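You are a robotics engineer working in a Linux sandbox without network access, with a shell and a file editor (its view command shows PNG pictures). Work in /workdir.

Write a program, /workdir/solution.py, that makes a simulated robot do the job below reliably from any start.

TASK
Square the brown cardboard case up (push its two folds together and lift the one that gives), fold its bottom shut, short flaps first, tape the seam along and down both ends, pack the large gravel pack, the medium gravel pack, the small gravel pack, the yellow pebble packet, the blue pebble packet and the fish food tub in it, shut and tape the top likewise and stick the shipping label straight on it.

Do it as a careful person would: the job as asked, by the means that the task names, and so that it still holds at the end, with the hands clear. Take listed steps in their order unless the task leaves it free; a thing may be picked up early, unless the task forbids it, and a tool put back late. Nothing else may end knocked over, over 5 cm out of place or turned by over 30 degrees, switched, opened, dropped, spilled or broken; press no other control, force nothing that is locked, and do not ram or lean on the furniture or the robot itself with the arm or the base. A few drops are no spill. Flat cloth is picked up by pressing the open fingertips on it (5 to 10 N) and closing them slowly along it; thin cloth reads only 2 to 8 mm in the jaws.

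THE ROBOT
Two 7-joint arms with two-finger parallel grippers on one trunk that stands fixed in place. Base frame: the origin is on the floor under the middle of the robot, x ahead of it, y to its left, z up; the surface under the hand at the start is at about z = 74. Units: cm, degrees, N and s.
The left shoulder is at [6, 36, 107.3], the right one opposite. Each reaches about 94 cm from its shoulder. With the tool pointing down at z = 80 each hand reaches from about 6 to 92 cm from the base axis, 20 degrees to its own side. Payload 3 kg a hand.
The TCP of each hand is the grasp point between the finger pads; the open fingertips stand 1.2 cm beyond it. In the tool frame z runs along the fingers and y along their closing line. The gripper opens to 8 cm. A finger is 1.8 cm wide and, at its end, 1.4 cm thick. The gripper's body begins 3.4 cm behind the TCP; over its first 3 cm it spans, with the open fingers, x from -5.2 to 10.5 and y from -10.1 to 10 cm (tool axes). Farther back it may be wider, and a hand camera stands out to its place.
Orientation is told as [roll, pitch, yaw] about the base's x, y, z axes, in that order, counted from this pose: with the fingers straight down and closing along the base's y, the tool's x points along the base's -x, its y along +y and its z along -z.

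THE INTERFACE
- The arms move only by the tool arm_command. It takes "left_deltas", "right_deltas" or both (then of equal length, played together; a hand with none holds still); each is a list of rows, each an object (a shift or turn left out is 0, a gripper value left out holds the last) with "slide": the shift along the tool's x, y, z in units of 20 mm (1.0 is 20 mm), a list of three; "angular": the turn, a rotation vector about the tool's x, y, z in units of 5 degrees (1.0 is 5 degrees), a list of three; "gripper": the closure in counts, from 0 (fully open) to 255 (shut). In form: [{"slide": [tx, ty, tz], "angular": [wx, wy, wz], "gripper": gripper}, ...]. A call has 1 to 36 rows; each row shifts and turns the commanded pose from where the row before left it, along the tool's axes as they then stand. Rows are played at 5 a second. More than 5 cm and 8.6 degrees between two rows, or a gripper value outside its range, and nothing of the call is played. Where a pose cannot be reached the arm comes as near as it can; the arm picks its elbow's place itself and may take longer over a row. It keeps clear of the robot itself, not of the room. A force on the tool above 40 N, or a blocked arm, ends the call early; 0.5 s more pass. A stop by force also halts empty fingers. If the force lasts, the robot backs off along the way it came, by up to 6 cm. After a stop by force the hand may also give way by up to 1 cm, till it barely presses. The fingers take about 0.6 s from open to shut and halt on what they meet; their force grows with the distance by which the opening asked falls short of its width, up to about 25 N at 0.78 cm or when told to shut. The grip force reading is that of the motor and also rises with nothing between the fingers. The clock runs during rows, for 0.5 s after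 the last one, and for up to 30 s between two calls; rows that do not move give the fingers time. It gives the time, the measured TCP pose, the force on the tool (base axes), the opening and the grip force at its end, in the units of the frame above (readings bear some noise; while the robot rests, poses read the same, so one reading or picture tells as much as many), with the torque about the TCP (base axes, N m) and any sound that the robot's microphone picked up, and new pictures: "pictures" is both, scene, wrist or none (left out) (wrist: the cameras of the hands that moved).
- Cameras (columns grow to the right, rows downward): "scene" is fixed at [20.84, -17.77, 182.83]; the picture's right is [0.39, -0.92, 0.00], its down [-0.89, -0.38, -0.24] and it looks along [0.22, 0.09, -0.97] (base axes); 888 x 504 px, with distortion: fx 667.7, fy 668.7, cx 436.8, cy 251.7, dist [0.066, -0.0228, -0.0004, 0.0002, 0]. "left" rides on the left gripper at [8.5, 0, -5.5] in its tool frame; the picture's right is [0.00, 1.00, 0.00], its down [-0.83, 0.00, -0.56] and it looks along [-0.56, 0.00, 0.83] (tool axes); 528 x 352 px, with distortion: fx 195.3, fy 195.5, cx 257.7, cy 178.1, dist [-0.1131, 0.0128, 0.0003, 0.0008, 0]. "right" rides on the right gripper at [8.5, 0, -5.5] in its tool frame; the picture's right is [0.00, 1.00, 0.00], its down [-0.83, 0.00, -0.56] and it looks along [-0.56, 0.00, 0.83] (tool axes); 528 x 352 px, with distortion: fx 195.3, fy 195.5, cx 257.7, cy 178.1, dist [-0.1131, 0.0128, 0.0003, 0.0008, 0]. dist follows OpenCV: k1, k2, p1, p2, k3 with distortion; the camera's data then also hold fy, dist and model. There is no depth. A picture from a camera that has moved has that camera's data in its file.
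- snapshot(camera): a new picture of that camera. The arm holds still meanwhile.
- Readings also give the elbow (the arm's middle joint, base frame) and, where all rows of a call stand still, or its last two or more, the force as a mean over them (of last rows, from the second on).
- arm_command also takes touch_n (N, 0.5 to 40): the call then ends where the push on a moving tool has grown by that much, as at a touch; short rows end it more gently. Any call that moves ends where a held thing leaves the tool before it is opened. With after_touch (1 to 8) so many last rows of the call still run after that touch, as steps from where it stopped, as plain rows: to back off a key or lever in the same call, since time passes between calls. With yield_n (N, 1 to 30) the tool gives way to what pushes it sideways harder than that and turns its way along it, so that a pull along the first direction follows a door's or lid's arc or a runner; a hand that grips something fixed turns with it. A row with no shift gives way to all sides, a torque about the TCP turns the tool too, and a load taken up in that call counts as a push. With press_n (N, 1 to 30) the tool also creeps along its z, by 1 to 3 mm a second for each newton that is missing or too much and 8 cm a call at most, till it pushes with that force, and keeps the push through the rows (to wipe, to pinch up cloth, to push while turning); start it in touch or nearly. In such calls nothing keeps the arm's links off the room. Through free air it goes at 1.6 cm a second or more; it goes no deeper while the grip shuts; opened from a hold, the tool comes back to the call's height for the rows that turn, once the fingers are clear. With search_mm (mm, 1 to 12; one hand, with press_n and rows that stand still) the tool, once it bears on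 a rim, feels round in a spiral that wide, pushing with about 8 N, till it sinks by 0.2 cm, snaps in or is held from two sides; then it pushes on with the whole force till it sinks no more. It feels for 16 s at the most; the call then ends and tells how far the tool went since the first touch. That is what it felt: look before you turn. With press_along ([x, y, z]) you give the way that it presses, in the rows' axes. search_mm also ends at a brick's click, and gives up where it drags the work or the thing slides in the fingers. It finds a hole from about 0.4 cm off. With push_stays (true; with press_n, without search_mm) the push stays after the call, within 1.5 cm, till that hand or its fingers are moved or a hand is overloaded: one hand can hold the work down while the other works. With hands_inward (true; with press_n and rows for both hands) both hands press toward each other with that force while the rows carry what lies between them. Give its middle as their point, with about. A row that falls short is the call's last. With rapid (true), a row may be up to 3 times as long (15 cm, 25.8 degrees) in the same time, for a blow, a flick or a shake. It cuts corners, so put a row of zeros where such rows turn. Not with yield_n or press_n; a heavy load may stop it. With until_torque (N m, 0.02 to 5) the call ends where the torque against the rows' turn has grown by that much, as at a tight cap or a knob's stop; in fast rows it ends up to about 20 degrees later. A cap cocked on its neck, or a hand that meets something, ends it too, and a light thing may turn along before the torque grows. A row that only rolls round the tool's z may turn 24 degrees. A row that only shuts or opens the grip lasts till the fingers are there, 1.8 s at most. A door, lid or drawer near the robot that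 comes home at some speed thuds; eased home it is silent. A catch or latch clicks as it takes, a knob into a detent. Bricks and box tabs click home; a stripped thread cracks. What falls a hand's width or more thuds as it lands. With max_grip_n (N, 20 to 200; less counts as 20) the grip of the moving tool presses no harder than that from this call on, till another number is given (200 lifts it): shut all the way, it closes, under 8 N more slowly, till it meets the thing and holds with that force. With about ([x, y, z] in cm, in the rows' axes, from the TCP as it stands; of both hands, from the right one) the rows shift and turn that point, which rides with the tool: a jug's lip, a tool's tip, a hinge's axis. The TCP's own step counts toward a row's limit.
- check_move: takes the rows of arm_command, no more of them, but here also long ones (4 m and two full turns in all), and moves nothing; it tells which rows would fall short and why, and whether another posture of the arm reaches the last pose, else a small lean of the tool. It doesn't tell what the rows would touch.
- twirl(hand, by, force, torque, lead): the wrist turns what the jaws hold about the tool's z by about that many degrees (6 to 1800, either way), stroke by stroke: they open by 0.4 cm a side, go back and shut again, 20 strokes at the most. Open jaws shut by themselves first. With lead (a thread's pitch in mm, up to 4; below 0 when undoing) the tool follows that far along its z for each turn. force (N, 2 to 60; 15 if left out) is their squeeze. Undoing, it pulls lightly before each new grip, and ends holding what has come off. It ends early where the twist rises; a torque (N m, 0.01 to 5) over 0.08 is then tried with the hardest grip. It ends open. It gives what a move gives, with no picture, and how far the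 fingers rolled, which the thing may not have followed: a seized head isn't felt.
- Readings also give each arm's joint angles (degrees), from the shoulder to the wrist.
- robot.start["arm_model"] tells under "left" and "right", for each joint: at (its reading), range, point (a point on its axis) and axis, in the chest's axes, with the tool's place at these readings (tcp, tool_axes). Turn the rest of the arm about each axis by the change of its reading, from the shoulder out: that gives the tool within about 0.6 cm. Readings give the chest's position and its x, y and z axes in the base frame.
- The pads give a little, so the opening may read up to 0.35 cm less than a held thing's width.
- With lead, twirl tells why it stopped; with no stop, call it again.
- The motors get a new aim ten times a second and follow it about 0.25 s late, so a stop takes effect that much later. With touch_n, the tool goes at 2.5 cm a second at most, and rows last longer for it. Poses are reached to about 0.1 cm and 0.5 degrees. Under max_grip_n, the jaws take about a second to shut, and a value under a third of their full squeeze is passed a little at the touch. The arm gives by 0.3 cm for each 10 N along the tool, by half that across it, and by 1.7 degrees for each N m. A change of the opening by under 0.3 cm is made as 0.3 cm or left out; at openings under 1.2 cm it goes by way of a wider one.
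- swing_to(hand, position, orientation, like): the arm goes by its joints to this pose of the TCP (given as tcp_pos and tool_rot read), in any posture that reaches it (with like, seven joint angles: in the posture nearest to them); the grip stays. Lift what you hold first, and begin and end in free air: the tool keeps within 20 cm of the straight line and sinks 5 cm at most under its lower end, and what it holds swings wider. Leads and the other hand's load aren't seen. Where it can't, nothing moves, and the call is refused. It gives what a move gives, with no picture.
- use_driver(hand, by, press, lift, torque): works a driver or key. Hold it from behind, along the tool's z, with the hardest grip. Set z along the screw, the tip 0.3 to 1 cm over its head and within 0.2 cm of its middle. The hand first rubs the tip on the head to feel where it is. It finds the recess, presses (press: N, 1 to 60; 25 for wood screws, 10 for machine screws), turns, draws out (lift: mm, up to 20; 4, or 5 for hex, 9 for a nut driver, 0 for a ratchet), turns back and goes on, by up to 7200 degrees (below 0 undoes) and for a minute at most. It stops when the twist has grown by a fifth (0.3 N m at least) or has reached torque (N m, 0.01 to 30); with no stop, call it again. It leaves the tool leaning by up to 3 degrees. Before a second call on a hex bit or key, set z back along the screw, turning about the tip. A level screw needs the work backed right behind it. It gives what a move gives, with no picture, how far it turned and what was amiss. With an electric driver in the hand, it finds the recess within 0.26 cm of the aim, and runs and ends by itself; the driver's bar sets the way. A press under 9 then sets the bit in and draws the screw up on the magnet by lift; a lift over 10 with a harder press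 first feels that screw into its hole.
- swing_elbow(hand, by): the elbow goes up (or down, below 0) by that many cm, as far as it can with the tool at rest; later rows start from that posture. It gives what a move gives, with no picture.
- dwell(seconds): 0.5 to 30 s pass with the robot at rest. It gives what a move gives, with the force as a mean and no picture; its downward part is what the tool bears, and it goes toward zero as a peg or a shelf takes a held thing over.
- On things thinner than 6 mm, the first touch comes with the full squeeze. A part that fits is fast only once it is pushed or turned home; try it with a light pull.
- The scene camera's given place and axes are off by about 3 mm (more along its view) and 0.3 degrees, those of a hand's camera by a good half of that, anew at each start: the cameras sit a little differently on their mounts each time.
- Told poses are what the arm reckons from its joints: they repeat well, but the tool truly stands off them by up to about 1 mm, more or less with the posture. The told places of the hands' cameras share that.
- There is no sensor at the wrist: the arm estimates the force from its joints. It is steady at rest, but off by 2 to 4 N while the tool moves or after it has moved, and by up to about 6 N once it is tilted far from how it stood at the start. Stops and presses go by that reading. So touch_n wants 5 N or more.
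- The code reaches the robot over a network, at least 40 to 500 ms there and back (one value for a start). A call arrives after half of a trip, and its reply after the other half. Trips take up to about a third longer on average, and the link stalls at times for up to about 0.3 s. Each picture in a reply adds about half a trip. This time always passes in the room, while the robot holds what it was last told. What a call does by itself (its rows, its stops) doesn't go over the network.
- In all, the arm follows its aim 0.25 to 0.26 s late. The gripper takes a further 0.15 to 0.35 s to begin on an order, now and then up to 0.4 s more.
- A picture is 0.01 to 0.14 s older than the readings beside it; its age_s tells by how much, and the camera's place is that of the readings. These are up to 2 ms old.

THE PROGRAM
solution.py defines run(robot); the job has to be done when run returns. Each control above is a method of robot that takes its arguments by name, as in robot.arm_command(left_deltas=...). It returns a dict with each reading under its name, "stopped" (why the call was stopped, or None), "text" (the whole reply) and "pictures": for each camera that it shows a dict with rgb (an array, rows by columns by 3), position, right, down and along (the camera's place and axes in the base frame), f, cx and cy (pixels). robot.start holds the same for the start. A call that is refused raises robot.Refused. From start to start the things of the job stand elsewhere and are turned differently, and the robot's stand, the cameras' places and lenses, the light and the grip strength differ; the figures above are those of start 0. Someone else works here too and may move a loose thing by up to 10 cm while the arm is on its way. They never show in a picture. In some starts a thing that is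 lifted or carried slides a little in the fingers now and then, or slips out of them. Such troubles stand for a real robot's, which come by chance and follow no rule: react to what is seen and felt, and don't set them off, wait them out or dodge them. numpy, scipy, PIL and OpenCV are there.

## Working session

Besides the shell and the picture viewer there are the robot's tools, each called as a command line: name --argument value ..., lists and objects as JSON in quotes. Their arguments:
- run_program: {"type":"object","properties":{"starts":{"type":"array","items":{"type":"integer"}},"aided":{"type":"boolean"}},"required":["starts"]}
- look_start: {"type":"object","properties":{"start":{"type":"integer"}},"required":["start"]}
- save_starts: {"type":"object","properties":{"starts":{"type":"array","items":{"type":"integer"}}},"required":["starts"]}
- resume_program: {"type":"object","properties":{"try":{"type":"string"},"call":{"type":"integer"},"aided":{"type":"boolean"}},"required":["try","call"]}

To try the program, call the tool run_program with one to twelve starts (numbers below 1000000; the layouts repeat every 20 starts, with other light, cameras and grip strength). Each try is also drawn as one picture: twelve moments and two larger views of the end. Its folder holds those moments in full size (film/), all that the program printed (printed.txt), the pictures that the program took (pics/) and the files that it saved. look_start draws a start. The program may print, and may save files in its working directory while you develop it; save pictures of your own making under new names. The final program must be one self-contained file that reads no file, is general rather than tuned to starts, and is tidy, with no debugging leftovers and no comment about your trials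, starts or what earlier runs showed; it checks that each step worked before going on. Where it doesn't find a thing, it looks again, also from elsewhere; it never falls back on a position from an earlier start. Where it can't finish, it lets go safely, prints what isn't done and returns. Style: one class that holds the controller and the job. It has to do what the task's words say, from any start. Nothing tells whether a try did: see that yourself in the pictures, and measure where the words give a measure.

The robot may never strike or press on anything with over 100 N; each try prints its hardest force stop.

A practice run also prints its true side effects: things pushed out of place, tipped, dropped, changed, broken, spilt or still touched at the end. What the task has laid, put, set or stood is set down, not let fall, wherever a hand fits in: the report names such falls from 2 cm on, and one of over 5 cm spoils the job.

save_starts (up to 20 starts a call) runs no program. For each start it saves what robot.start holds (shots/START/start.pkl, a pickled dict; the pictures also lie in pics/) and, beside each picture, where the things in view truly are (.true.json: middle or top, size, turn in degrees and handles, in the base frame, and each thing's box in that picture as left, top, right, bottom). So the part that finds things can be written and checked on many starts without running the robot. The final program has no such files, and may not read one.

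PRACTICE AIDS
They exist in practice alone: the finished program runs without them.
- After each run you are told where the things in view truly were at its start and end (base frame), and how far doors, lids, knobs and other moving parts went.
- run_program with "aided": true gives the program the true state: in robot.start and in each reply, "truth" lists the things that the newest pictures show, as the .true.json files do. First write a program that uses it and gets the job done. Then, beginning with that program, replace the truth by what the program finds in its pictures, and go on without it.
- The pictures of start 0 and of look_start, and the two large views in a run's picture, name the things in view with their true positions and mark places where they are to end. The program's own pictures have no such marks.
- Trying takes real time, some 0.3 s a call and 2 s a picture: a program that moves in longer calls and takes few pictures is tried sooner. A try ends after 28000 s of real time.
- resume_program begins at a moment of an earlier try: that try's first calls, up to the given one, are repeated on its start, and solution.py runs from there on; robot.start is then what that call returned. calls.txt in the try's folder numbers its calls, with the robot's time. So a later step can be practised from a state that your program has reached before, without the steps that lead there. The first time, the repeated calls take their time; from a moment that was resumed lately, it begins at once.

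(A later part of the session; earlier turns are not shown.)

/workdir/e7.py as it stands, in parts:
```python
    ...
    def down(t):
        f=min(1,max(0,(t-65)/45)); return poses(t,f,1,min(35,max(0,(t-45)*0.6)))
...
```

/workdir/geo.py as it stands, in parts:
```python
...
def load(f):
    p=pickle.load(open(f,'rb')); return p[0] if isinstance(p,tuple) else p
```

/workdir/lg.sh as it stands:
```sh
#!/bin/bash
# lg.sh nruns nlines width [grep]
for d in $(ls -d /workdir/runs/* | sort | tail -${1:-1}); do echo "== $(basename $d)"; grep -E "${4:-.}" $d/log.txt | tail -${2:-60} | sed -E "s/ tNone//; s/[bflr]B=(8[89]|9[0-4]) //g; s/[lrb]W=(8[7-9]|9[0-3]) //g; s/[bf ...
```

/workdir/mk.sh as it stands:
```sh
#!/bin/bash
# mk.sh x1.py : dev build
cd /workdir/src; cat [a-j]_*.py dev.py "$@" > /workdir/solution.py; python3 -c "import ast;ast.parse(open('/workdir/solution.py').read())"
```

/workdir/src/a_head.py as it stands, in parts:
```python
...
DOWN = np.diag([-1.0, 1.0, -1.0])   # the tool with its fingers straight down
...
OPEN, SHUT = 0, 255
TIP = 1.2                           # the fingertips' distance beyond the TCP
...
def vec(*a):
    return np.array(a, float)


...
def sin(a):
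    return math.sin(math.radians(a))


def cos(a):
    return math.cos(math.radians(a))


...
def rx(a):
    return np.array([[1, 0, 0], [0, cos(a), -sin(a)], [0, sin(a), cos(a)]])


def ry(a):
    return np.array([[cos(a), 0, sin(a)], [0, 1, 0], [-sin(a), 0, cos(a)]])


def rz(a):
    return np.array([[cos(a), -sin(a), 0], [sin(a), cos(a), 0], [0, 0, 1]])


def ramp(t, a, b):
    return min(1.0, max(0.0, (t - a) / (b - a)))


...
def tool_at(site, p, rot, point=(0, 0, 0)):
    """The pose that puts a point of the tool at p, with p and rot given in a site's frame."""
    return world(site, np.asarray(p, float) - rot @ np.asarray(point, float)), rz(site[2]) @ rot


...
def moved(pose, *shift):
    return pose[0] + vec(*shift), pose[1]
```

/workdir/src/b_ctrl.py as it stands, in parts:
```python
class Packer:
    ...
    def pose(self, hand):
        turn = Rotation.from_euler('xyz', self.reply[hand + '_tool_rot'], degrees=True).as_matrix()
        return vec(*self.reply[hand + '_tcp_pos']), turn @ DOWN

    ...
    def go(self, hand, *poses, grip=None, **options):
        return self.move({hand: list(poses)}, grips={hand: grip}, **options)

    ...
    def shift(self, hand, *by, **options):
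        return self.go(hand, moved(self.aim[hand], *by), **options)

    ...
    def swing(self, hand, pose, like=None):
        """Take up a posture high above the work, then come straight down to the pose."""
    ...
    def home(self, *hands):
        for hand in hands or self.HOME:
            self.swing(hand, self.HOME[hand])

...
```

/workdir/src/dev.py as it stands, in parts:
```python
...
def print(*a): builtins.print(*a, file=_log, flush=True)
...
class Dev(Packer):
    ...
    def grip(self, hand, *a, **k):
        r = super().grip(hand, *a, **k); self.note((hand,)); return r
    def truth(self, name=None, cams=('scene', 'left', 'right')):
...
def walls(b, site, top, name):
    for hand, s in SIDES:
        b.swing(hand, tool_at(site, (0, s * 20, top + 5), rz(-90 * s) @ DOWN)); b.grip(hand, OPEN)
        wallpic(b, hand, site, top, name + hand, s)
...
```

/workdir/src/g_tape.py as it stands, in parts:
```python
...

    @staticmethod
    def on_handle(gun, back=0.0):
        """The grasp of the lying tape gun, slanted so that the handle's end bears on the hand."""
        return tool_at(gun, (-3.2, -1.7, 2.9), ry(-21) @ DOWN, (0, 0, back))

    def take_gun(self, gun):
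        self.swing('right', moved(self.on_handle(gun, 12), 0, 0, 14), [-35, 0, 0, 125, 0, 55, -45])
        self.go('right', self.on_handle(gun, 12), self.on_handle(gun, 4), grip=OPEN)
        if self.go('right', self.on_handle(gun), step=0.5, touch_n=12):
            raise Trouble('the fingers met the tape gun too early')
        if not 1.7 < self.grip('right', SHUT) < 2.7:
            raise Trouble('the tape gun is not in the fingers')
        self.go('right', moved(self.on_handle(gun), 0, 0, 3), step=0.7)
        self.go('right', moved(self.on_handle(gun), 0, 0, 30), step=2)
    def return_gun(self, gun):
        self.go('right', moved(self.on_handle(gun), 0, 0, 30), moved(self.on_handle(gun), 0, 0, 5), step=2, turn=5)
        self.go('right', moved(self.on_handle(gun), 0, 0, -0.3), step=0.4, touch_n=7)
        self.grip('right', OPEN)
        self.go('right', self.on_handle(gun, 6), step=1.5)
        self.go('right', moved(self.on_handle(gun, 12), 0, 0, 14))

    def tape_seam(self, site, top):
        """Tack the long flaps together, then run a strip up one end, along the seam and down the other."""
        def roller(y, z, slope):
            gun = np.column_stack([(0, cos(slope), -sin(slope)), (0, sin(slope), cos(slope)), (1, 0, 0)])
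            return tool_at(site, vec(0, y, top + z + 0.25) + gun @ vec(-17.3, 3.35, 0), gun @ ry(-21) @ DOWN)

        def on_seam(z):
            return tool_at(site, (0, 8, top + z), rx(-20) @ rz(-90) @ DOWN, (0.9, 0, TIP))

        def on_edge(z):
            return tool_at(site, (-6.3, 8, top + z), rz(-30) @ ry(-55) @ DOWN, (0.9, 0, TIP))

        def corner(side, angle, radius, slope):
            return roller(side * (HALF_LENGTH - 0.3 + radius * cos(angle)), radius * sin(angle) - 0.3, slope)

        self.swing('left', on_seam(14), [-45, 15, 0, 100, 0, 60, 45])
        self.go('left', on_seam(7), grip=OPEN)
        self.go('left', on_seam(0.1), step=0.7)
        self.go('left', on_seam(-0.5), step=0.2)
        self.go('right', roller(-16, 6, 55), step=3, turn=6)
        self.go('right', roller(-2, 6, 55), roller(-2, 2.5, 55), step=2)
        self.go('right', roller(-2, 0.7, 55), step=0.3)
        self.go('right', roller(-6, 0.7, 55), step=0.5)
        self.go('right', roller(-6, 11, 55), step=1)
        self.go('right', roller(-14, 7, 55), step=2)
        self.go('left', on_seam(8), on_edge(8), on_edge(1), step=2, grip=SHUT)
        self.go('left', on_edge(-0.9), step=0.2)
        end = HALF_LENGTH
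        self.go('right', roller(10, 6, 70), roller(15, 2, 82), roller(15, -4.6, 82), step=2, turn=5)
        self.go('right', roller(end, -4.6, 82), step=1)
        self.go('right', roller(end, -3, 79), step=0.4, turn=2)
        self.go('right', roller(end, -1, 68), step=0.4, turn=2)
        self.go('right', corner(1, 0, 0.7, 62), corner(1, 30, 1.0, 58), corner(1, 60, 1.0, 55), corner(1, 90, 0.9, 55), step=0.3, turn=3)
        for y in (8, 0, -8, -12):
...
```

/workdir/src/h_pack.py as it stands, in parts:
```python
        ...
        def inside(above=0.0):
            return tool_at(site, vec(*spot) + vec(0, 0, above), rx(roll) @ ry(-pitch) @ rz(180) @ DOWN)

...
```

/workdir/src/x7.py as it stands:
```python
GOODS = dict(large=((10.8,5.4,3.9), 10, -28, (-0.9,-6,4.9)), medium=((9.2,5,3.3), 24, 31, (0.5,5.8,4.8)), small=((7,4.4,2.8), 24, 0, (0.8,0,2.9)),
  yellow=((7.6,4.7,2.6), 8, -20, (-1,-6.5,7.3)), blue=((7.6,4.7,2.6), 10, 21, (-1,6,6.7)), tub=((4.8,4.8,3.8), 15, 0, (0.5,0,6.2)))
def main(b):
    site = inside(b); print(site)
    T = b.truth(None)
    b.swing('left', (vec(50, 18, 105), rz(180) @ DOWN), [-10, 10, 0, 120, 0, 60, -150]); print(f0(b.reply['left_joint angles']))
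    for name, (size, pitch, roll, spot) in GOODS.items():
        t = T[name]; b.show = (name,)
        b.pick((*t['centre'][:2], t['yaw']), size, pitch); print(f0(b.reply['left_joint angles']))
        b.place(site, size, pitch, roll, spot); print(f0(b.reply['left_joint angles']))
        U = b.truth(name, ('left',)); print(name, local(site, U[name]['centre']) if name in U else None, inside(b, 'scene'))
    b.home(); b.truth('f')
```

```bash
cd /workdir && ./lg.sh 1 100 150 | sed -E 's/[bflr]T=-5[0-9] //g'
```

```text
== 061_start6
pick:446 L(63.3 15.0 81.8) F(0 -1 0) w7.06 large(63.3 14.9 76.3) y2 t0 
pick:447 L(63.3 15.0 77.9) F(0 0 0) w7.06 large(63.3 14.9 76.3) y2 t0 
pick:449 L(63.3 15.0 77.8) F(0 0 0) w5.16 large(63.3 15.1 76.3) y2 t0 
pick:450 L(63.3 15.0 80.8) F(-1 -1 -5) w5.16 large(63.3 15.1 79.3) y2 t0 
pick:451 L(63.3 15.0 99.8) F(0 -1 -1) w5.16 large(63.3 15.1 98.3) y2 t0 
(10 11 11 118 -9 42 -151)
place:459 L(52.1 -26.9 101.1) F(0 -1 -4) w5.16 large(52.1 -27.5 99.8) y0 t28 
place:460 L(52.1 -26.8 83.0) F(-1 0 -3) w5.16 large(52.1 -27.4 81.7) y0 t28 
place:461 L(52.1 -26.9 78.9) F(-1 -1 -4) w5.16 large(52.1 -27.5 77.6) y0 t28 
place:462 L(52.1 -26.9 78.9) F(-1 0 -2) w6.36 large(52.3 -27.9 76.6) y-3 t0 
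place:464 L(51.6 -25.8 81.1) F(2 0 -2) w6.36 large(52.3 -27.9 76.6) y-3 t0 
place:465 L(52.0 -26.9 100.9) F(0 -1 -2) w6.36 large(52.3 -27.9 76.6) y-3 t0 
(36 34 20 92 -4 28 -124)
  truth large t=444 large(52.3 -27.9 76.6) y-3 t0
  truth None t=444 large(52.3 -27.9 76.6) y-3 t0
large [-0.5 -7.   2.6] (52.8, -20.9, 0.0)
pick:446 L(62.6 23.2 81.2) F(-1 -1 1) w6.74 medium(62.7 23.2 76.0) y5 t0 
pick:447 L(62.6 23.2 77.2) F(-2 -2 1) w6.74 medium(62.7 23.2 76.0) y5 t0 
pick:449 L(62.6 23.3 77.1) F(-3 -2 0) w4.90 medium(62.7 23.3 76.0) y5 t0 
pick:450 L(62.6 23.3 80.2) F(0 0 -4) w4.90 medium(62.7 23.3 79.1) y5 t0 
pick:451 L(62.5 23.3 99.0) F(0 1 -3) w4.90 medium(62.6 23.3 98.0) y5 t0 
(9 4 3 134 -21 20 -144)
place:459 L(53.3 -15.1 100.9) F(0 1 -3) w4.90 medium(53.4 -14.5 100.0) y0 t31 
place:460 L(53.4 -15.2 82.7) F(0 1 -1) w4.90 medium(53.5 -14.6 81.8) y0 t31 
place:461 L(53.4 -15.2 80.5) F(1 1 0) w4.90 medium(53.5 -14.6 79.6) y0 t31 touch
place:462 L(53.4 -15.2 80.5) F(1 1 2) w5.88 medium(53.3 -12.8 76.3) y-2 t0 
place:464 L(52.4 -16.3 82.5) F(1 2 -1) w5.88 medium(53.3 -12.8 76.3) y-2 t0 
place:465 L(53.3 -15.1 101.0) F(-1 0 -1) w5.88 medium(53.3 -12.8 76.3) y-2 t0 
(47 37 14 77 -45 84 -116)
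  truth medium t=468 medium(53.3 -12.8 76.3) y-2 t0
  truth None t=468 medium(53.3 -12.8 76.3) y-2 t0
medium [0.5 8.1 2.3] (52.8, -20.9, 0.0)
pick:446 L(62.1 31.4 80.8) F(-1 -1 1) w6.19 small(62.0 31.4 75.8) y8 t0 
pick:447 L(62.2 31.4 76.8) F(-1 1 0) w6.19 small(62.0 31.4 75.8) y8 t0 
pick:449 L(62.2 31.4 76.8) F(-1 1 0) w4.30 small(62.0 31.5 75.8) y8 t0 
pick:450 L(62.1 31.4 79.7) F(0 1 -2) w4.30 small(62.0 31.5 78.7) y8 t0 
pick:451 L(62.0 31.4 98.7) F(1 1 -1) w4.30 small(61.9 31.5 97.7) y8 t0 
(0 2 4 138 -17 17 -153)
place:459 L(53.5 -20.9 100.9) F(0 0 0) w4.30 small(53.5 -20.8 100.0) y1 t0 
place:460 L(53.5 -20.9 80.9) F(-1 0 1) w4.30 small(53.4 -20.8 79.9) y0 t0 
place:461 L(53.6 -20.9 76.8) F(1 0 1) w4.30 small(53.5 -20.8 75.9) y0 t0 
place:462 L(53.6 -20.9 76.8) F(1 0 2) w5.28 small(53.6 -20.8 75.7) y0 t0 
place:464 L(52.6 -20.9 79.1) F(0 0 0) w5.30 small(53.5 -20.8 75.7) y0 t0 
place:465 L(53.6 -20.9 100.8) F(0 -1 -1) w5.30 small(53.5 -20.8 75.7) y0 t0 
(37 32 20 88 -39 53 -105)
  truth small t=493 small(53.5 -20.8 75.7) y0 t0
  truth None t=493 small(53.5 -20.8 75.7) y0 t0
small [0.7 0.1 1.7] (np.float64(52.75), np.float64(-21.05), 0.23578376987659713)
pick:446 L(52.7 14.2 80.4) F(1 1 0) w6.41 yellow(52.6 14.1 75.7) y6 t0 
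pick:447 L(52.7 14.1 76.5) F(0 0 4) w6.38 yellow(52.7 14.1 75.7) y6 t0 
pick:449 L(52.7 14.1 76.5) F(2 0 2) w4.63 yellow(52.7 14.1 75.7) y6 t0 
pick:450 L(52.7 14.2 79.4) F(1 0 -2) w4.63 yellow(52.7 14.2 78.6) y6 t0 
pick:451 L(52.7 14.1 98.4) F(-1 -1 -1) w4.63 yellow(52.6 14.1 97.6) y6 t0 
(5 -2 21 136 -5 39 -144)
place:459 L(51.9 -27.4 100.9) F(0 0 -2) w4.63 yellow(51.8 -27.6 100.1) y0 t20 
place:460 L(51.9 -27.4 85.2) F(0 -1 -2) w4.63 yellow(51.8 -27.6 84.4) y0 t20 
place:461 L(51.9 -27.3 81.1) F(0 -1 -1) w4.63 yellow(51.8 -27.5 80.4) y0 t20 
place:462 L(51.9 -27.3 81.1) F(0 -1 -1) w5.64 yellow(51.8 -27.8 79.8) y-2 t1 
place:464 L(51.6 -26.4 83.5) F(0 -1 -2) w5.64 yellow(51.8 -27.8 79.8) y-2 t1 
place:465 L(51.9 -27.3 100.8) F(1 -1 -1) w5.64 yellow(51.8 -27.8 79.8) y-2 t1 
(33 38 26 83 -15 42 -118)
  truth yellow t=516 yellow(51.8 -27.8 79.8) y-2 t1
  truth None t=516 yellow(51.8 -27.8 79.8) y-2 t1
yellow [-1.  -6.9  5.8] (52.7, -20.9, 0.0)
pick:446 L(52.1 22.4 80.4) F(0 -2 1) w6.43 blue(52.0 23.1 75.7) y0 t0 
pick:447 L(52.2 22.4 76.4) F(0 -1 1) w6.43 blue(52.0 23.1 75.7) y0 t0 
pick:449 L(52.2 22.4 76.4) F(1 -1 1) w4.63 blue(52.1 22.5 75.7) y1 t0 
pick:450 L(52.2 22.3 79.4) F(-1 0 -2) w4.63 blue(52.0 22.4 78.7) y1 t0 
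pick:451 L(52.1 22.4 98.4) F(-1 0 -2) w4.63 blue(52.0 22.4 97.7) y1 t0 
(-4 -9 21 145 0 34 -162)
place:459 L(51.8 -14.9 100.7) F(0 1 -1) w4.63 blue(51.7 -14.6 100.0) y0 t21 
place:460 L(51.8 -14.8 84.5) F(-1 0 -1) w4.63 blue(51.7 -14.5 83.9) y0 t21 
place:461 L(51.9 -14.8 80.5) F(1 0 0) w4.63 blue(51.8 -14.4 79.8) y0 t21 
place:462 L(51.9 -14.7 80.5) F(1 0 2) w5.64 blue(51.5 -14.5 79.1) y1 t3 
place:464 L(51.4 -15.7 82.8) F(0 -1 0) w5.64 blue(51.5 -14.5 79.1) y1 t3 
place:465 L(51.8 -14.8 100.8) F(-1 0 -1) w5.64 blue(51.5 -14.5 79.1) y1 t3 
(32 38 31 77 -38 85 -114)
  truth blue t=540 blue(51.5 -14.5 79.1) y1 t3
  truth None t=540 blue(51.5 -14.5 79.1) y1 t3
blue [-1.3  6.4  5.1] (52.7, -20.9, 0.0)
pick:446 L(51.6 30.8 81.5) F(-1 0 0) w6.53 tub(51.4 31.4 76.3) y4 t0 
pick:447 L(51.6 30.7 77.6) F(-2 0 -1) w6.53 tub(51.4 31.4 76.3) y4 t0 
pick:449 L(51.6 30.8 77.6) F(-2 -1 -1) w4.75 tub(51.5 30.8 76.3) y3 t0 
pick:450 L(51.6 30.7 80.6) F(-1 0 -2) w4.75 tub(51.5 30.8 79.3) y3 t0 
pick:451 L(51.5 30.7 99.7) F(-1 0 -2) w4.73 tub(51.4 30.8 98.4) y3 t0 
(-7 -15 15 152 2 28 -170)
place:459 L(53.3 -20.7 100.9) F(0 0 0) w4.73 tub(53.3 -20.6 99.5) y0 t0 
place:460 L(53.3 -20.8 84.0) F(1 -1 0) w4.73 tub(53.3 -20.7 82.7) y-1 t0 
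place:461 L(53.4 -20.7 80.3) F(0 0 2) w4.73 tub(53.4 -20.7 79.0) y-1 t1 touch
place:462 L(53.4 -20.7 80.3) F(0 0 2) w5.74 tub(53.4 -20.7 79.0) y-1 t1 
place:464 L(52.7 -20.7 82.7) F(0 -1 0) w5.74 tub(53.4 -20.7 79.0) y-1 t1 
place:465 L(53.4 -20.9 101.0) F(-1 1 -1) w5.74 tub(53.4 -20.7 79.0) y-1 t1 
(27 38 34 82 -37 61 -109)
  truth tub t=565 tub(53.4 -20.7 79.0) y-1 t1
  truth None t=565 tub(53.4 -20.7 79.0) y-1 t1
tub [0.6 0.2 5. ] (np.float64(52.75), np.float64(-21.05), 0.23578376987659713)
home:197 L(53.5 -20.8 116.0) F(0 -1 -2) w5.74 tub(53.4 -20.7 79.0) y-1 t1 
home:197 L(36.0 21.9 116.0) F(1 -1 -1) w5.74 tub(53.4 -20.7 79.0) y-1 t1 
home:197 R(36.0 -50.0 116.0) F(2 0 -1) tub(53.4 -20.7 79.0) y-1 t1 
  truth f t=573 tub(53.4 -20.7 79.0) y-1 t1
```

```bash
cd /workdir
cat >> src/f_flaps.py <<'E'

    def shut_top(self, site, top):
        """Shut the top of the full case. The short flaps cannot be creased flat over the goods, so
        one hand or the other always holds them down. It ends with the left hand on both long flaps."""
        def arc(hinge, level, angle, reach):
            """Where a fingertip bears on a flap from outside: distance from the middle, and height."""
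            if angle < 0:
                return hinge + 0.15 - 8 * sin(angle), level + 8 * cos(angle) - 2
            reach = 6 + (reach - 6) * ramp(angle, 20, 90)
            return hinge - reach * sin(angle) + 0.15 * cos(angle), level + reach * cos(angle) + 0.15 * sin(angle)

        def right_short(angle):
            y, z = arc(12, top - 0.45, angle, 3.5)
            return tool_at(site, (4.5, -y, z), rx(15) @ DOWN, (0, 5.4 - 1.4 * ramp(angle, 80, 100), TIP))

        def left_short(angle):
            y, z = arc(12, top - 0.45, angle, 8)
            return tool_at(site, (-4, y, z), DOWN, (0, 4, TIP))

        def far(angle):
            x, z = arc(8.15, top - 0.15, angle, 4.5)
            return tool_at(site, (x, -7.5, z), ry(10 + 25 * ramp(angle, 0, 60)) @ rz(180) @ DOWN,
                           (1.8 * ramp(angle, 50, 60) - 0.9, 0, TIP))

        def near(angle):
            x, z = arc(8.15, top - 0.15, angle, 4.15)
            return tool_at(site, (-x, 8, z), rx(-20) @ rz(-90) @ DOWN, (0.9, -4, TIP))

        def sweep(hand, pose, outward, last):
            start = pose(-66)
            wide = start[0] + rz(site[2]) @ vec(*outward, 0), start[1]
            self.go(hand, moved(wide, 0, 0, 10), wide, step=2)
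            for angles in ((-66, -55, -45, -30, -15), (0, 15, 30, 45, 60), (70, 80, 85, last)):
                self.go(hand, *[pose(a) for a in angles], step=0.7)

        self.go('right', moved(right_short(-66), 0, 0, 20), grip=OPEN)
        sweep('right', right_short, (0, -1), 100)
        self.go('left', moved(left_short(-66), 0, 0, 20), grip=OPEN)
        sweep('left', left_short, (0, 1), 90)
        self.shift('left', 0, 0, -1.5, step=0.5)
        self.go('right', moved(right_short(90), 0, -1, 2), moved(right_short(90), 0, -10, 14), step=2)
        self.swing('right', moved(far(-66), 0, -12, 12), [-62, 60, 100, 98, -53, 102, -140])
        self.grip('right', SHUT)
        self.shift('left', 0, 0, 0.9, step=0.5)
        sweep('right', far, (1, 0), 91)
        self.go('left', moved(left_short(90), 0, 0, 5), moved(left_short(90), -8, 16, 14), step=2)
        self.swing('left', moved(near(-66), 0, 6, 12), [-45, 15, 0, 100, 0, 60, 45])
        sweep('left', near, (-1, 0), 90)
        self.shift('left', 0, 0, -0.5, step=0.2)
        self.go('right', moved(far(90), 1, 0, 3), moved(far(90), 3, -14, 14), step=2)
E
cat > src/x8.py <<'E'
def main(b):
    site = inside(b); print(site); b.show = ()
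    b.shut_top(site, 10.3)
    b.truth('f')
E
./mk.sh x8.py; tail -1 runs/061_start6/calls.txt
```

```text
287 572.9 s snapshot
```

resume_program --try "061_start6" --call 287 --aided true

```text
start 6: the program ran to its end; ended at 601 s after 16 calls; force stops 0; side effects: order box left top is still touched; order box right top is still touched; picture: runs/062_start6/film.png
truly, at the start (base frame, cm): brown cardboard case middle [64.0, -10.0, 74.1], turned -90.0 degrees; large gravel pack middle [63.3, 14.9, 76.3], turned 2.0 degrees; brown cardboard case inside top [59.5, -10.0, 82.3], turned -90.0 degrees; medium gravel pack middle [62.7, 23.2, 76.0], turned 5.0 degrees; small gravel pack middle [62.0, 31.4, 75.8], turned 8.0 degrees; yellow pebble packet middle [52.6, 14.1, 75.7], turned 6.0 degrees; blue pebble packet middle [52.0, 22.3, 75.7], turned 1.0 degrees; fish food tub middle [51.4, 30.6, 76.3], turned 4.0 degrees; shipping label middle [81.5, -45.0, 81.5], turned -90.0 degrees; brown cardboard case back bottom flap middle [55.0, -26.0, 75.0], turned to 0.0 degrees (shut 90.0, open 0.0); brown cardboard case back wall middle [64.0, -26.0, 75.0], turned to 178.0 degrees (shut 90.0, open 0.0); brown cardboard case front bottom flap middle [55.0, -10.0, 74.1], turned to 0.0 degrees (shut 90.0, open 0.0); order tray middle [58.2, 22.8, 74.6], turned 4.0 degrees; brown cardboard case back top flap middle [73.1, -26.0, 75.0], turned to 0.0 degrees (shut 90.0, open 0.0); brown cardboard case left bottom flap middle [55.3, -6.0, 74.8], turned to 0.0 degrees (shut 90.0, open 0.0); brown cardboard case left wall middle [64.0, -6.0, 74.8], turned to 2.0 degrees (shut 90.0, open 0.0)
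truly, at the end (base frame, cm): brown cardboard case middle [60.9, -20.9, 79.1], turned -90.0 degrees; large gravel pack middle [52.3, -28.3, 76.6], turned -2.0 degrees; brown cardboard case inside top [52.7, -20.9, 74.7], turned -90.0 degrees; medium gravel pack middle [53.2, -12.8, 76.3], turned -3.0 degrees; small gravel pack middle [53.5, -20.8, 75.7], turned 0.0 degrees; yellow pebble packet middle [51.8, -27.8, 79.8], turned -1.0 degrees; blue pebble packet middle [51.4, -14.0, 79.1], turned 5.0 degrees; fish food tub middle [53.4, -20.7, 79.0], turned -1.0 degrees; shipping label middle [81.5, -45.0, 81.5], turned -90.0 degrees; brown cardboard case right wall middle [52.8, -33.2, 79.1], turned to 88.9 degrees (shut 90.0, open 0.0); brown cardboard case right top flap middle [52.7, -29.2, 83.2], turned to 98.2 degrees (shut 90.0, open 0.0); brown cardboard case back top flap middle [41.2, -21.2, 86.3], turned to -57.4 degrees (shut 90.0, open 0.0); brown cardboard case left top flap middle [52.8, -12.5, 85.5], turned to 64.3 degrees (shut 90.0, open 0.0); brown cardboard case back wall middle [44.6, -21.2, 79.1], turned to 91.1 degrees (shut 90.0, open 0.0); brown cardboard case right bottom flap middle [52.7, -29.2, 74.5], turned to 89.8 degrees (shut 90.0, open 0.0); brown cardboard case back bottom flap middle [48.6, -21.2, 74.2], turned to 90.1 degrees (shut 90.0, open 0.0)
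truly, parts that move: brown cardboard case back bottom flap turns from 90 (shut) to 0 (open) degrees: 0 at the start, 0 to 90.1 on the way, 90.1 at the end; brown cardboard case back wall turns from 90 (shut) to 0 (open) degrees: 178 at the start, 91.1 to 178 on the way, 91.1 at the end; brown cardboard case front bottom flap turns from 90 (shut) to 0 (open) degrees: 0 at the start, 0 to 90.3 on the way, 90.2 at the end; brown cardboard case back top flap turns from 90 (shut) to 0 (open) degrees: 0 at the start, -57.4 to 0 on the way, -57.4 at the end; brown cardboard case left bottom flap turns from 90 (shut) to 0 (open) degrees: 0 at the start, 0 to 90 on the way, 89.8 at the end; brown cardboard case left wall turns from 90 (shut) to 0 (open) degrees: 2 at the start, 2 to 88.9 on the way, 88.9 at the end; brown cardboard case right top flap turns from 90 (shut) to 0 (open) degrees: -58.4 at the start, -58.4 to 98.2 on the way, 98.2 at the end; brown cardboard case right wall turns from 90 (shut) to 0 (open) degrees: 88.9 at the start, 88.9 to 88.9 on the way, 88.9 at the end
```

```bash
cd /workdir && ./lg.sh 1 100 150
```

```text
== 062_start6
  truth None t=573 bT=-57 lT=-56 rT=-58 case(60.9 -20.9 79.1) y-90 t90
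(52.7, -20.9, 0.0)
shut_top:405 R(57.3 -45.9 104.9) F(0 0 1) bT=-57 fT=-57 rT=-58 
sweep:401 R(57.3 -46.9 84.9) F(1 0 0) fT=-57 rT=-58 
sweep:403 R(57.2 -40.8 89.5) F(1 -1 3) fT=-57 rT=-18 
sweep:403 R(57.3 -34.6 86.1) F(3 -1 5) fT=-57 rT=60 
sweep:403 R(57.3 -33.7 83.7) F(1 -2 4) fT=-57 rT=96 
shut_top:407 L(48.8 -5.3 106.4) F(0 1 -1) fT=-57 rT=98 
sweep:401 L(48.7 -4.4 86.3) F(-1 -1 0) fT=-57 lT=-56 rT=98 
sweep:403 L(48.7 -10.6 90.7) F(0 2 0) bT=-57 fT=-57 lT=-17 rT=98 
sweep:403 L(48.7 -18.9 88.7) F(0 2 2) bT=-57 lT=59 rT=98 
sweep:403 L(48.7 -19.4 88.2) F(2 0 2) R(57.3 -33.7 83.6) F(2 -1 4) bT=-57 lT=64 rT=98 TROUBLE the left hand fell short of its aim
    q (42 40 13 90 -11 51 58) (-7 19 8 134 26 30 -23) []
ABORT the left hand fell short of its aim
  truth abort t=601 bT=-57 lT=64 rT=98 rW=89
```

```bash
cd /workdir && python3 - <<'E'
s=open('src/f_flaps.py').read()
s=s.replace("return tool_at(site, (4.5, -y, z), rx(15) @ DOWN, (0, 5.4 - 1.4 * ramp(angle, 80, 100), TIP))","return tool_at(site, (6.3, -y, z), rx(20) @ rz(180) @ DOWN, (0, 1.4 * ramp(angle, 80, 100) - 5.4, TIP))")
s=s.replace("return tool_at(site, (-4, y, z), DOWN, (0, 4, TIP))","return tool_at(site, (-5.5, y, z), DOWN, (0, 4, TIP))")
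s=s.replace("        self.go('right', moved(right_short(-66), 0, 0, 20), grip=OPEN)\n","        self.swing('right', moved(right_short(-66), 0, 0, 20), [-62, 60, 100, 98, -53, 102, -140])\n        self.grip('right', OPEN)\n")
s=s.replace("""        self.swing('right', moved(far(-66), 0, -12, 12), [-62, 60, 100, 98, -53, 102, -140])
        self.grip('right', SHUT)
""","""        self.go('right', moved(far(-66), 0, -12, 12), grip=SHUT)
""")
open('src/f_flaps.py','w').write(s)
E
./mk.sh x8.py
```

```text
(no output)
```

resume_program --try "061_start6" --call 287 --aided true

```text
start 6: the program ran to its end; ended at 649 s after 36 calls; force stops 0; side effects: order box back top is still touched; order box front top is still touched; picture: runs/063_start6/film.png
truly, at the start (base frame, cm): brown cardboard case middle [64.0, -10.0, 74.1], turned -90.0 degrees; large gravel pack middle [63.3, 14.9, 76.3], turned 2.0 degrees; brown cardboard case inside top [59.5, -10.0, 82.3], turned -90.0 degrees; medium gravel pack middle [62.7, 23.2, 76.0], turned 5.0 degrees; small gravel pack middle [62.0, 31.4, 75.8], turned 8.0 degrees; yellow pebble packet middle [52.6, 14.1, 75.7], turned 6.0 degrees; blue pebble packet middle [52.0, 22.3, 75.7], turned 1.0 degrees; fish food tub middle [51.4, 30.6, 76.3], turned 4.0 degrees; shipping label middle [81.5, -45.0, 81.5], turned -90.0 degrees; brown cardboard case back bottom flap middle [55.0, -26.0, 75.0], turned to 0.0 degrees (shut 90.0, open 0.0); brown cardboard case back wall middle [64.0, -26.0, 75.0], turned to 178.0 degrees (shut 90.0, open 0.0); brown cardboard case front bottom flap middle [55.0, -10.0, 74.1], turned to 0.0 degrees (shut 90.0, open 0.0); order tray middle [58.2, 22.8, 74.6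], turned 4.0 degrees; brown cardboard case back top flap middle [73.1, -26.0, 75.0], turned to 0.0 degrees (shut 90.0, open 0.0); brown cardboard case left bottom flap middle [55.3, -6.0, 74.8], turned to 0.0 degrees (shut 90.0, open 0.0); brown cardboard case left wall middle [64.0, -6.0, 74.8], turned to 2.0 degrees (shut 90.0, open 0.0)
truly, at the end (base frame, cm): brown cardboard case middle [60.8, -21.0, 79.1], turned -90.0 degrees; shipping label middle [81.5, -45.0, 81.5], turned -90.0 degrees; brown cardboard case left top flap middle [52.7, -13.0, 83.8], turned to 89.7 degrees (shut 90.0, open 0.0); brown cardboard case left wall middle [52.7, -8.9, 79.1], turned to 88.9 degrees (shut 90.0, open 0.0); brown cardboard case front top flap middle [56.7, -21.0, 84.2], turned to 89.4 degrees (shut 90.0, open 0.0); brown cardboard case back top flap middle [48.5, -21.2, 84.1], turned to 90.0 degrees (shut 90.0, open 0.0); brown cardboard case back wall middle [44.4, -21.2, 79.1], turned to 91.1 degrees (shut 90.0, open 0.0); brown cardboard case right top flap middle [52.5, -29.2, 83.8], turned to 89.7 degrees (shut 90.0, open 0.0); brown cardboard case right wall middle [52.5, -33.3, 79.1], turned to 88.9 degrees (shut 90.0, open 0.0); blue tape gun middle [64.0, -56.9, 76.9], turned 9.0 degrees; label feeder middle [85.0, -45.0, 77.7], turned -90.0 degrees; order tray middle [58.2, 23.4, 74.6], turned 4.0 degrees; cardboard case leaflet middle [94.0, -12.0, 87.3], turned -90.0 degrees
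truly, parts that move: brown cardboard case back bottom flap turns from 90 (shut) to 0 (open) degrees: 0 at the start, 0 to 90.1 on the way, 90 at the end; brown cardboard case back wall turns from 90 (shut) to 0 (open) degrees: 178 at the start, 91.1 to 178 on the way, 91.1 at the end; brown cardboard case front bottom flap turns from 90 (shut) to 0 (open) degrees: 0 at the start, 0 to 90.2 on the way, 90 at the end; brown cardboard case back top flap turns from 90 (shut) to 0 (open) degrees: 0 at the start, -57.4 to 90.1 on the way, 90 at the end; brown cardboard case left bottom flap turns from 90 (shut) to 0 (open) degrees: 0 at the start, 0 to 89.8 on the way, 89.7 at the end; brown cardboard case left wall turns from 90 (shut) to 0 (open) degrees: 2 at the start, 2 to 88.9 on the way, 88.9 at the end; brown cardboard case right top flap turns from 90 (shut) to 0 (open) degrees: -58.4 at the start, -58.4 to 100.6 on the way, 89.7 at the end; brown cardboard case right wall turns from 90 (shut) to 0 (open) degrees: 88.9 at the start, 88.9 to 88.9 on the way, 88.9 at the end
```

```bash
cd /workdir && ./lg.sh 1 100 150
```

```text
== 063_start6
  truth None t=573 bT=-57 lT=-56 rT=-58 case(60.9 -20.9 79.1) y-90 t90
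(52.7, -20.9, 0.0)
shut_top:405 R(59.1 -45.7 104.3) F(1 0 1) bT=-57 fT=-57 rT=-58 
shut_top:406 R(59.1 -45.7 104.4) F(0 -1 1) bT=-57 fT=-57 rT=-58 
sweep:401 R(59.1 -46.7 84.4) F(0 1 0) fT=-57 rT=-58 
sweep:403 R(59.1 -40.6 89.0) F(0 -2 4) fT=-57 rT=-17 
sweep:403 R(59.1 -34.3 85.6) F(2 0 4) fT=-57 rT=60 
sweep:403 R(59.1 -33.6 83.2) F(2 -1 5) fT=-57 rT=97 
shut_top:408 L(47.2 -5.3 106.4) F(-1 -1 -2) fT=-57 rT=97 
sweep:401 L(47.2 -4.3 86.3) F(0 -1 2) fT=-57 lT=-56 rT=97 
sweep:403 L(47.1 -10.5 90.8) F(0 0 -2) bT=-57 fT=-57 lT=-18 rT=97 
sweep:403 L(47.2 -18.9 88.8) F(0 2 1) bT=-57 fT=-57 lT=58 rT=97 
sweep:403 L(47.1 -20.8 85.2) F(1 2 2) bT=-57 lT=90 rT=97 
shut_top:410 L(47.1 -20.8 83.8) F(0 0 5) bT=-57 lT=102 rT=100 
shut_top:411 R(59.0 -44.1 97.4) F(3 1 0) bT=-57 lT=102 rT=100 
shut_top:412 R(69.4 -40.2 98.4) F(2 0 0) bT=-57 lT=102 rT=101 
shut_top:413 L(47.1 -20.8 84.6) F(0 -3 0) bT=-57 lT=95 rT=94 
sweep:401 R(70.5 -28.3 86.3) F(1 1 -1) bT=-57 fT=-57 lT=95 rT=94 
sweep:403 R(64.3 -28.3 91.1) F(5 1 6) bT=-57 fT=-18 lT=95 rT=94 
sweep:403 R(56.6 -28.3 88.3) F(5 1 2) bT=-57 fT=58 lT=95 rT=94 
sweep:403 R(56.3 -28.2 85.8) F(-4 -1 6) bT=-57 fT=90 lT=94 rT=94 
shut_top:415 L(39.2 -4.8 99.1) F(0 0 -2) fT=90 rT=90 
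shut_top:416 L(39.2 -4.8 116.1) F(0 -1 -1) fT=90 rT=90 
shut_top:416 L(41.0 -7.3 98.8) F(0 -2 -1) fT=90 rT=90 
sweep:401 L(40.1 -13.2 86.9) F(-1 -1 -1) bT=-57 fT=90 lT=90 rT=90 
sweep:403 L(46.3 -13.2 91.3) F(-4 -1 -1) bT=-14 fT=90 lT=90 rT=90 
sweep:403 L(52.8 -13.2 88.5) F(-2 -1 3) bT=58 fT=90 lT=90 rT=90 
sweep:403 L(52.9 -13.1 86.0) F(2 0 5) bT=86 fT=90 lT=90 rT=90 
shut_top:418 L(52.9 -13.1 85.7) F(0 1 10) bT=90 fT=90 lT=90 rT=90 
shut_top:419 R(59.3 -42.3 99.7) F(0 1 -1) bT=90 fT=89 lT=90 
  truth f t=649 bT=90 fT=89 lT=90 rT=90
```

```bash
cd /workdir && python3 - <<'E'
s=open('src/g_tape.py').read()
s=s.replace('''    def tape_seam(self, site, top):
''','''    @staticmethod
    def on_seam(site, z):
        """The left hand with one finger over each long flap."""
        return tool_at(site, (0, 8, z), rx(-20) @ rz(-90) @ DOWN, (0.9, 0, TIP))

    def hold_seam(self, site, top):
        self.swing('left', self.on_seam(site, top + 14), [-45, 15, 0, 100, 0, 60, 45])
        self.go('left', self.on_seam(site, top + 7), grip=OPEN)
        self.go('left', self.on_seam(site, top + 0.1), step=0.7)
        self.go('left', self.on_seam(site, top - 0.5), step=0.2)

    def tape_seam(self, site, top):
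''')
s=s.replace('''        def on_seam(z):
            return tool_at(site, (0, 8, top + z), rx(-20) @ rz(-90) @ DOWN, (0.9, 0, TIP))

''','')
s=s.replace('''        self.swing('left', on_seam(14), [-45, 15, 0, 100, 0, 60, 45])
        self.go('left', on_seam(7), grip=OPEN)
        self.go('left', on_seam(0.1), step=0.7)
        self.go('left', on_seam(-0.5), step=0.2)
''','')
s=s.replace("self.go('left', on_seam(8), on_edge(8)","self.go('left', self.on_seam(site, top + 8), on_edge(8)")
open('src/g_tape.py','w').write(s)
E
cat > src/x9.py <<'E'
def main(b):
    site = (52.6, -21.0, -0.3); b.show = ()
    b.swing('right', (vec(64, -57, 108), DOWN))
    g = b.truth(None, ('right',))['gun']; gun = (*g['centre'][:2], g['yaw'])
    b.take_gun(gun)
    b.tape_seam(site, 10.3)
    b.return_gun(gun)
    b.verbose = False
    site = inside(b); print(site)
    walls(b, site, 10.3, 'w')
    b.home(); b.truth('f')
E
./mk.sh x9.py; tail -1 runs/063_start6/calls.txt
```

```text
323 649.0 s snapshot
```

resume_program --try "063_start6" --call 323 --aided true

```text
start 6: the program ran to its end; ended at 656 s after 4 calls; force stops 0; side effects: order box back top is still touched; order box front top is still touched; picture: runs/064_start6/film.png
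truly, at the start (base frame, cm): brown cardboard case middle [64.0, -10.0, 74.1], turned -90.0 degrees; large gravel pack middle [63.3, 14.9, 76.3], turned 2.0 degrees; brown cardboard case inside top [59.5, -10.0, 82.3], turned -90.0 degrees; medium gravel pack middle [62.7, 23.2, 76.0], turned 5.0 degrees; small gravel pack middle [62.0, 31.4, 75.8], turned 8.0 degrees; yellow pebble packet middle [52.6, 14.1, 75.7], turned 6.0 degrees; blue pebble packet middle [52.0, 22.3, 75.7], turned 1.0 degrees; fish food tub middle [51.4, 30.6, 76.3], turned 4.0 degrees; shipping label middle [81.5, -45.0, 81.5], turned -90.0 degrees; brown cardboard case back bottom flap middle [55.0, -26.0, 75.0], turned to 0.0 degrees (shut 90.0, open 0.0); brown cardboard case back wall middle [64.0, -26.0, 75.0], turned to 178.0 degrees (shut 90.0, open 0.0); brown cardboard case front bottom flap middle [55.0, -10.0, 74.1], turned to 0.0 degrees (shut 90.0, open 0.0); order tray middle [58.2, 22.8, 74.6], turned 4.0 degrees; brown cardboard case back top flap middle [73.1, -26.0, 75.0], turned to 0.0 degrees (shut 90.0, open 0.0); brown cardboard case left bottom flap middle [55.3, -6.0, 74.8], turned to 0.0 degrees (shut 90.0, open 0.0); brown cardboard case left wall middle [64.0, -6.0, 74.8], turned to 2.0 degrees (shut 90.0, open 0.0)
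truly, at the end (base frame, cm): brown cardboard case middle [60.8, -21.0, 79.1], turned -90.0 degrees; large gravel pack middle [52.1, -28.3, 76.6], turned -3.0 degrees; small gravel pack middle [53.4, -20.9, 75.7], turned 0.0 degrees; yellow pebble packet middle [51.6, -27.8, 79.8], turned -2.0 degrees; blue pebble packet middle [51.3, -14.0, 79.1], turned 4.0 degrees; fish food tub middle [53.2, -20.7, 79.0], turned -1.0 degrees; shipping label middle [81.5, -45.0, 81.5], turned -90.0 degrees; brown cardboard case left top flap middle [52.7, -13.0, 83.8], turned to 89.7 degrees (shut 90.0, open 0.0); brown cardboard case left wall middle [52.7, -8.9, 79.1], turned to 88.9 degrees (shut 90.0, open 0.0); brown cardboard case front top flap middle [56.7, -21.0, 84.2], turned to 89.4 degrees (shut 90.0, open 0.0); brown cardboard case back top flap middle [48.5, -21.2, 84.1], turned to 90.0 degrees (shut 90.0, open 0.0); brown cardboard case back wall middle [44.4, -21.2, 79.1], turned to 91.1 degrees (shut 90.0, open 0.0); brown cardboard case front bottom flap middle [56.7, -21.0, 74.1], turned to 90.0 degrees (shut 90.0, open 0.0); brown cardboard case back bottom flap middle [48.5, -21.2, 74.1], turned to 90.0 degrees (shut 90.0, open 0.0); brown cardboard case right top flap middle [52.5, -29.2, 83.8], turned to 89.7 degrees (shut 90.0, open 0.0); brown cardboard case right bottom flap middle [52.5, -29.2, 74.5], turned to 89.7 degrees (shut 90.0, open 0.0)
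truly, parts that move: brown cardboard case back bottom flap turns from 90 (shut) to 0 (open) degrees: 0 at the start, 0 to 90.1 on the way, 90 at the end; brown cardboard case back wall turns from 90 (shut) to 0 (open) degrees: 178 at the start, 91.1 to 178 on the way, 91.1 at the end; brown cardboard case front bottom flap turns from 90 (shut) to 0 (open) degrees: 0 at the start, 0 to 90.2 on the way, 90 at the end; brown cardboard case back top flap turns from 90 (shut) to 0 (open) degrees: 0 at the start, -57.4 to 90.1 on the way, 90 at the end; brown cardboard case left bottom flap turns from 90 (shut) to 0 (open) degrees: 0 at the start, 0 to 89.8 on the way, 89.7 at the end; brown cardboard case left wall turns from 90 (shut) to 0 (open) degrees: 2 at the start, 2 to 88.9 on the way, 88.9 at the end; brown cardboard case right top flap turns from 90 (shut) to 0 (open) degrees: -58.4 at the start, -58.4 to 100.6 on the way, 89.7 at the end; brown cardboard case right wall turns from 90 (shut) to 0 (open) degrees: 88.9 at the start, 88.9 to 88.9 on the way, 88.9 at the end
```

```bash
cd /workdir && ./lg.sh 1 100 150; python3 - <<'E'
import cv2,numpy as np,glob
r=sorted(glob.glob('/workdir/runs/*'))[-1]
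a=cv2.imread(r+'/f.png')[:,:1148]; w=np.hstack([cv2.imread(r+'/wleft.png'),cv2.imread(r+'/wright.png')])
w=np.pad(w,((0,0),(0,a.shape[1]-w.shape[1]),(0,0)))
cv2.imwrite('/workdir/tmp/a.png',np.vstack([a,w]))
E
```

```text
== 064_start6
main:610 R(59.3 -42.4 116.0) F(1 2 1) bT=90 fT=89 lT=90 
main:610 R(64.0 -57.0 108.0) F(0 0 -1) bT=90 fT=89 lT=90 
  truth None t=656 bT=90 fT=89 lT=90 lW=89
Traceback (most recent call last):
  File "solution.py", line 574, in run
    try: main(b)
         ~~~~^^^
  File "solution.py", line 611, in main
    g = b.truth(None, ('right',))['gun']; gun = (*g['centre'][:2], g['yaw'])
        ~~~~~~~~~~~~~~~~~~~~~~~~~^^^^^^^
KeyError: 'gun'[ WARN:0@0.008] global loadsave.cpp:275 findDecoder imread_('/workdir/runs/064_start6/f.png'): can't open/read file: check file path/integrity
Traceback (most recent call last):
  File "<stdin>", line 3, in <module>
TypeError: 'NoneType' object is not subscriptable
```

View /workdir/tmp/a.png

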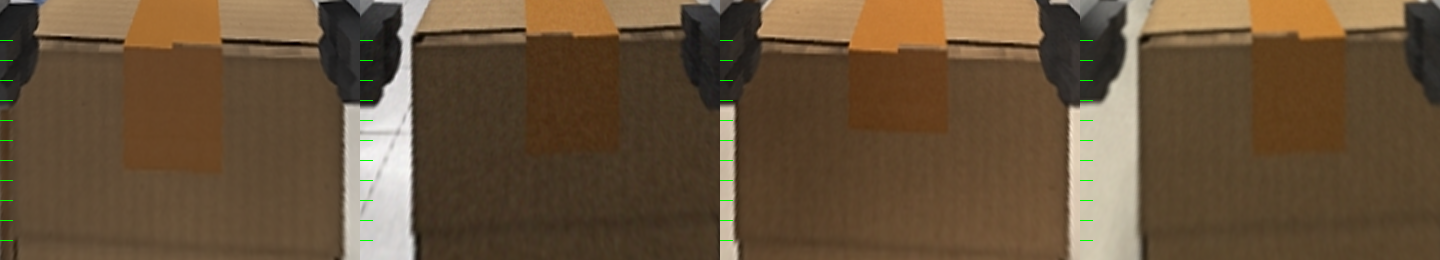

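```bash
cd /workdir && sed -i "s/    g = b.truth(None, ('right',))\['gun'\]/    b.grip('right', OPEN); g = b.truth(None, ('right','scene'))['gun']/" src/x9.py && ./mk.sh x9.py; cat > wv.py <<'E'
import cv2,numpy as np,glob,sys
out=[]
for r in sorted(glob.glob('/workdir/runs/*'))[-int(sys.argv[1]):]:
    a=cv2.imread(r+'/f.png')[:,:620]; w=np.hstack([cv2.imread(r+'/wleft.png'),cv2.imread(r+'/wright.png')])
    w=np.pad(w,((0,a.shape[0]-w.shape[0]),(0,0),(0,0))); out.append(np.hstack([a,w]))
cv2.imwrite('/workdir/tmp/a.png',np.vstack(out))
E
```

```text
(no output)
```

resume_program --try "063_start6" --call 323 --aided true

```text
start 6: the program ran to its end; ended at 782 s after 65 calls; force stops 0; side effects: none; picture: runs/065_start6/film.png
truly, at the start (base frame, cm): brown cardboard case middle [64.0, -10.0, 74.1], turned -90.0 degrees; large gravel pack middle [63.3, 14.9, 76.3], turned 2.0 degrees; brown cardboard case inside top [59.5, -10.0, 82.3], turned -90.0 degrees; medium gravel pack middle [62.7, 23.2, 76.0], turned 5.0 degrees; small gravel pack middle [62.0, 31.4, 75.8], turned 8.0 degrees; yellow pebble packet middle [52.6, 14.1, 75.7], turned 6.0 degrees; blue pebble packet middle [52.0, 22.3, 75.7], turned 1.0 degrees; fish food tub middle [51.4, 30.6, 76.3], turned 4.0 degrees; shipping label middle [81.5, -45.0, 81.5], turned -90.0 degrees; brown cardboard case back bottom flap middle [55.0, -26.0, 75.0], turned to 0.0 degrees (shut 90.0, open 0.0); brown cardboard case back wall middle [64.0, -26.0, 75.0], turned to 178.0 degrees (shut 90.0, open 0.0); brown cardboard case front bottom flap middle [55.0, -10.0, 74.1], turned to 0.0 degrees (shut 90.0, open 0.0); order tray middle [58.2, 22.8, 74.6], turned 4.0 degrees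; brown cardboard case back top flap middle [73.1, -26.0, 75.0], turned to 0.0 degrees (shut 90.0, open 0.0); brown cardboard case left bottom flap middle [55.3, -6.0, 74.8], turned to 0.0 degrees (shut 90.0, open 0.0); brown cardboard case left wall middle [64.0, -6.0, 74.8], turned to 2.0 degrees (shut 90.0, open 0.0)
truly, at the end (base frame, cm): brown cardboard case middle [60.8, -21.0, 79.1], turned -90.0 degrees; shipping label middle [81.5, -45.0, 81.5], turned -90.0 degrees; brown cardboard case right top flap middle [52.5, -29.2, 83.8], turned to 89.7 degrees (shut 90.0, open 0.0); brown cardboard case right wall middle [52.5, -33.3, 79.1], turned to 88.9 degrees (shut 90.0, open 0.0); brown cardboard case back top flap middle [48.5, -21.2, 84.1], turned to 90.0 degrees (shut 90.0, open 0.0)
truly, parts that move: brown cardboard case back bottom flap turns from 90 (shut) to 0 (open) degrees: 0 at the start, 0 to 0 on the way, 0 at the end; brown cardboard case back wall turns from 90 (shut) to 0 (open) degrees: 178 at the start, 91.1 to 178 on the way, 91.1 at the end; brown cardboard case front bottom flap turns from 90 (shut) to 0 (open) degrees: 0 at the start, 0 to 0 on the way, 0 at the end; brown cardboard case back top flap turns from 90 (shut) to 0 (open) degrees: 0 at the start, 0 to 90.3 on the way, 90 at the end; brown cardboard case left bottom flap turns from 90 (shut) to 0 (open) degrees: 0 at the start, 0 to 0 on the way, 0 at the end; brown cardboard case left wall turns from 90 (shut) to 0 (open) degrees: 2 at the start, 2 to 88.9 on the way, 88.9 at the end; brown cardboard case left top flap turns from 90 (shut) to 0 (open) degrees: 89.7 at the start, 89.7 to 90 on the way, 89.7 at the end; brown cardboard case front top flap turns from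 90 (shut) to 0 (open) degrees: 89.4 at the start, 89.3 to 90 on the way, 89.9 at the end
```

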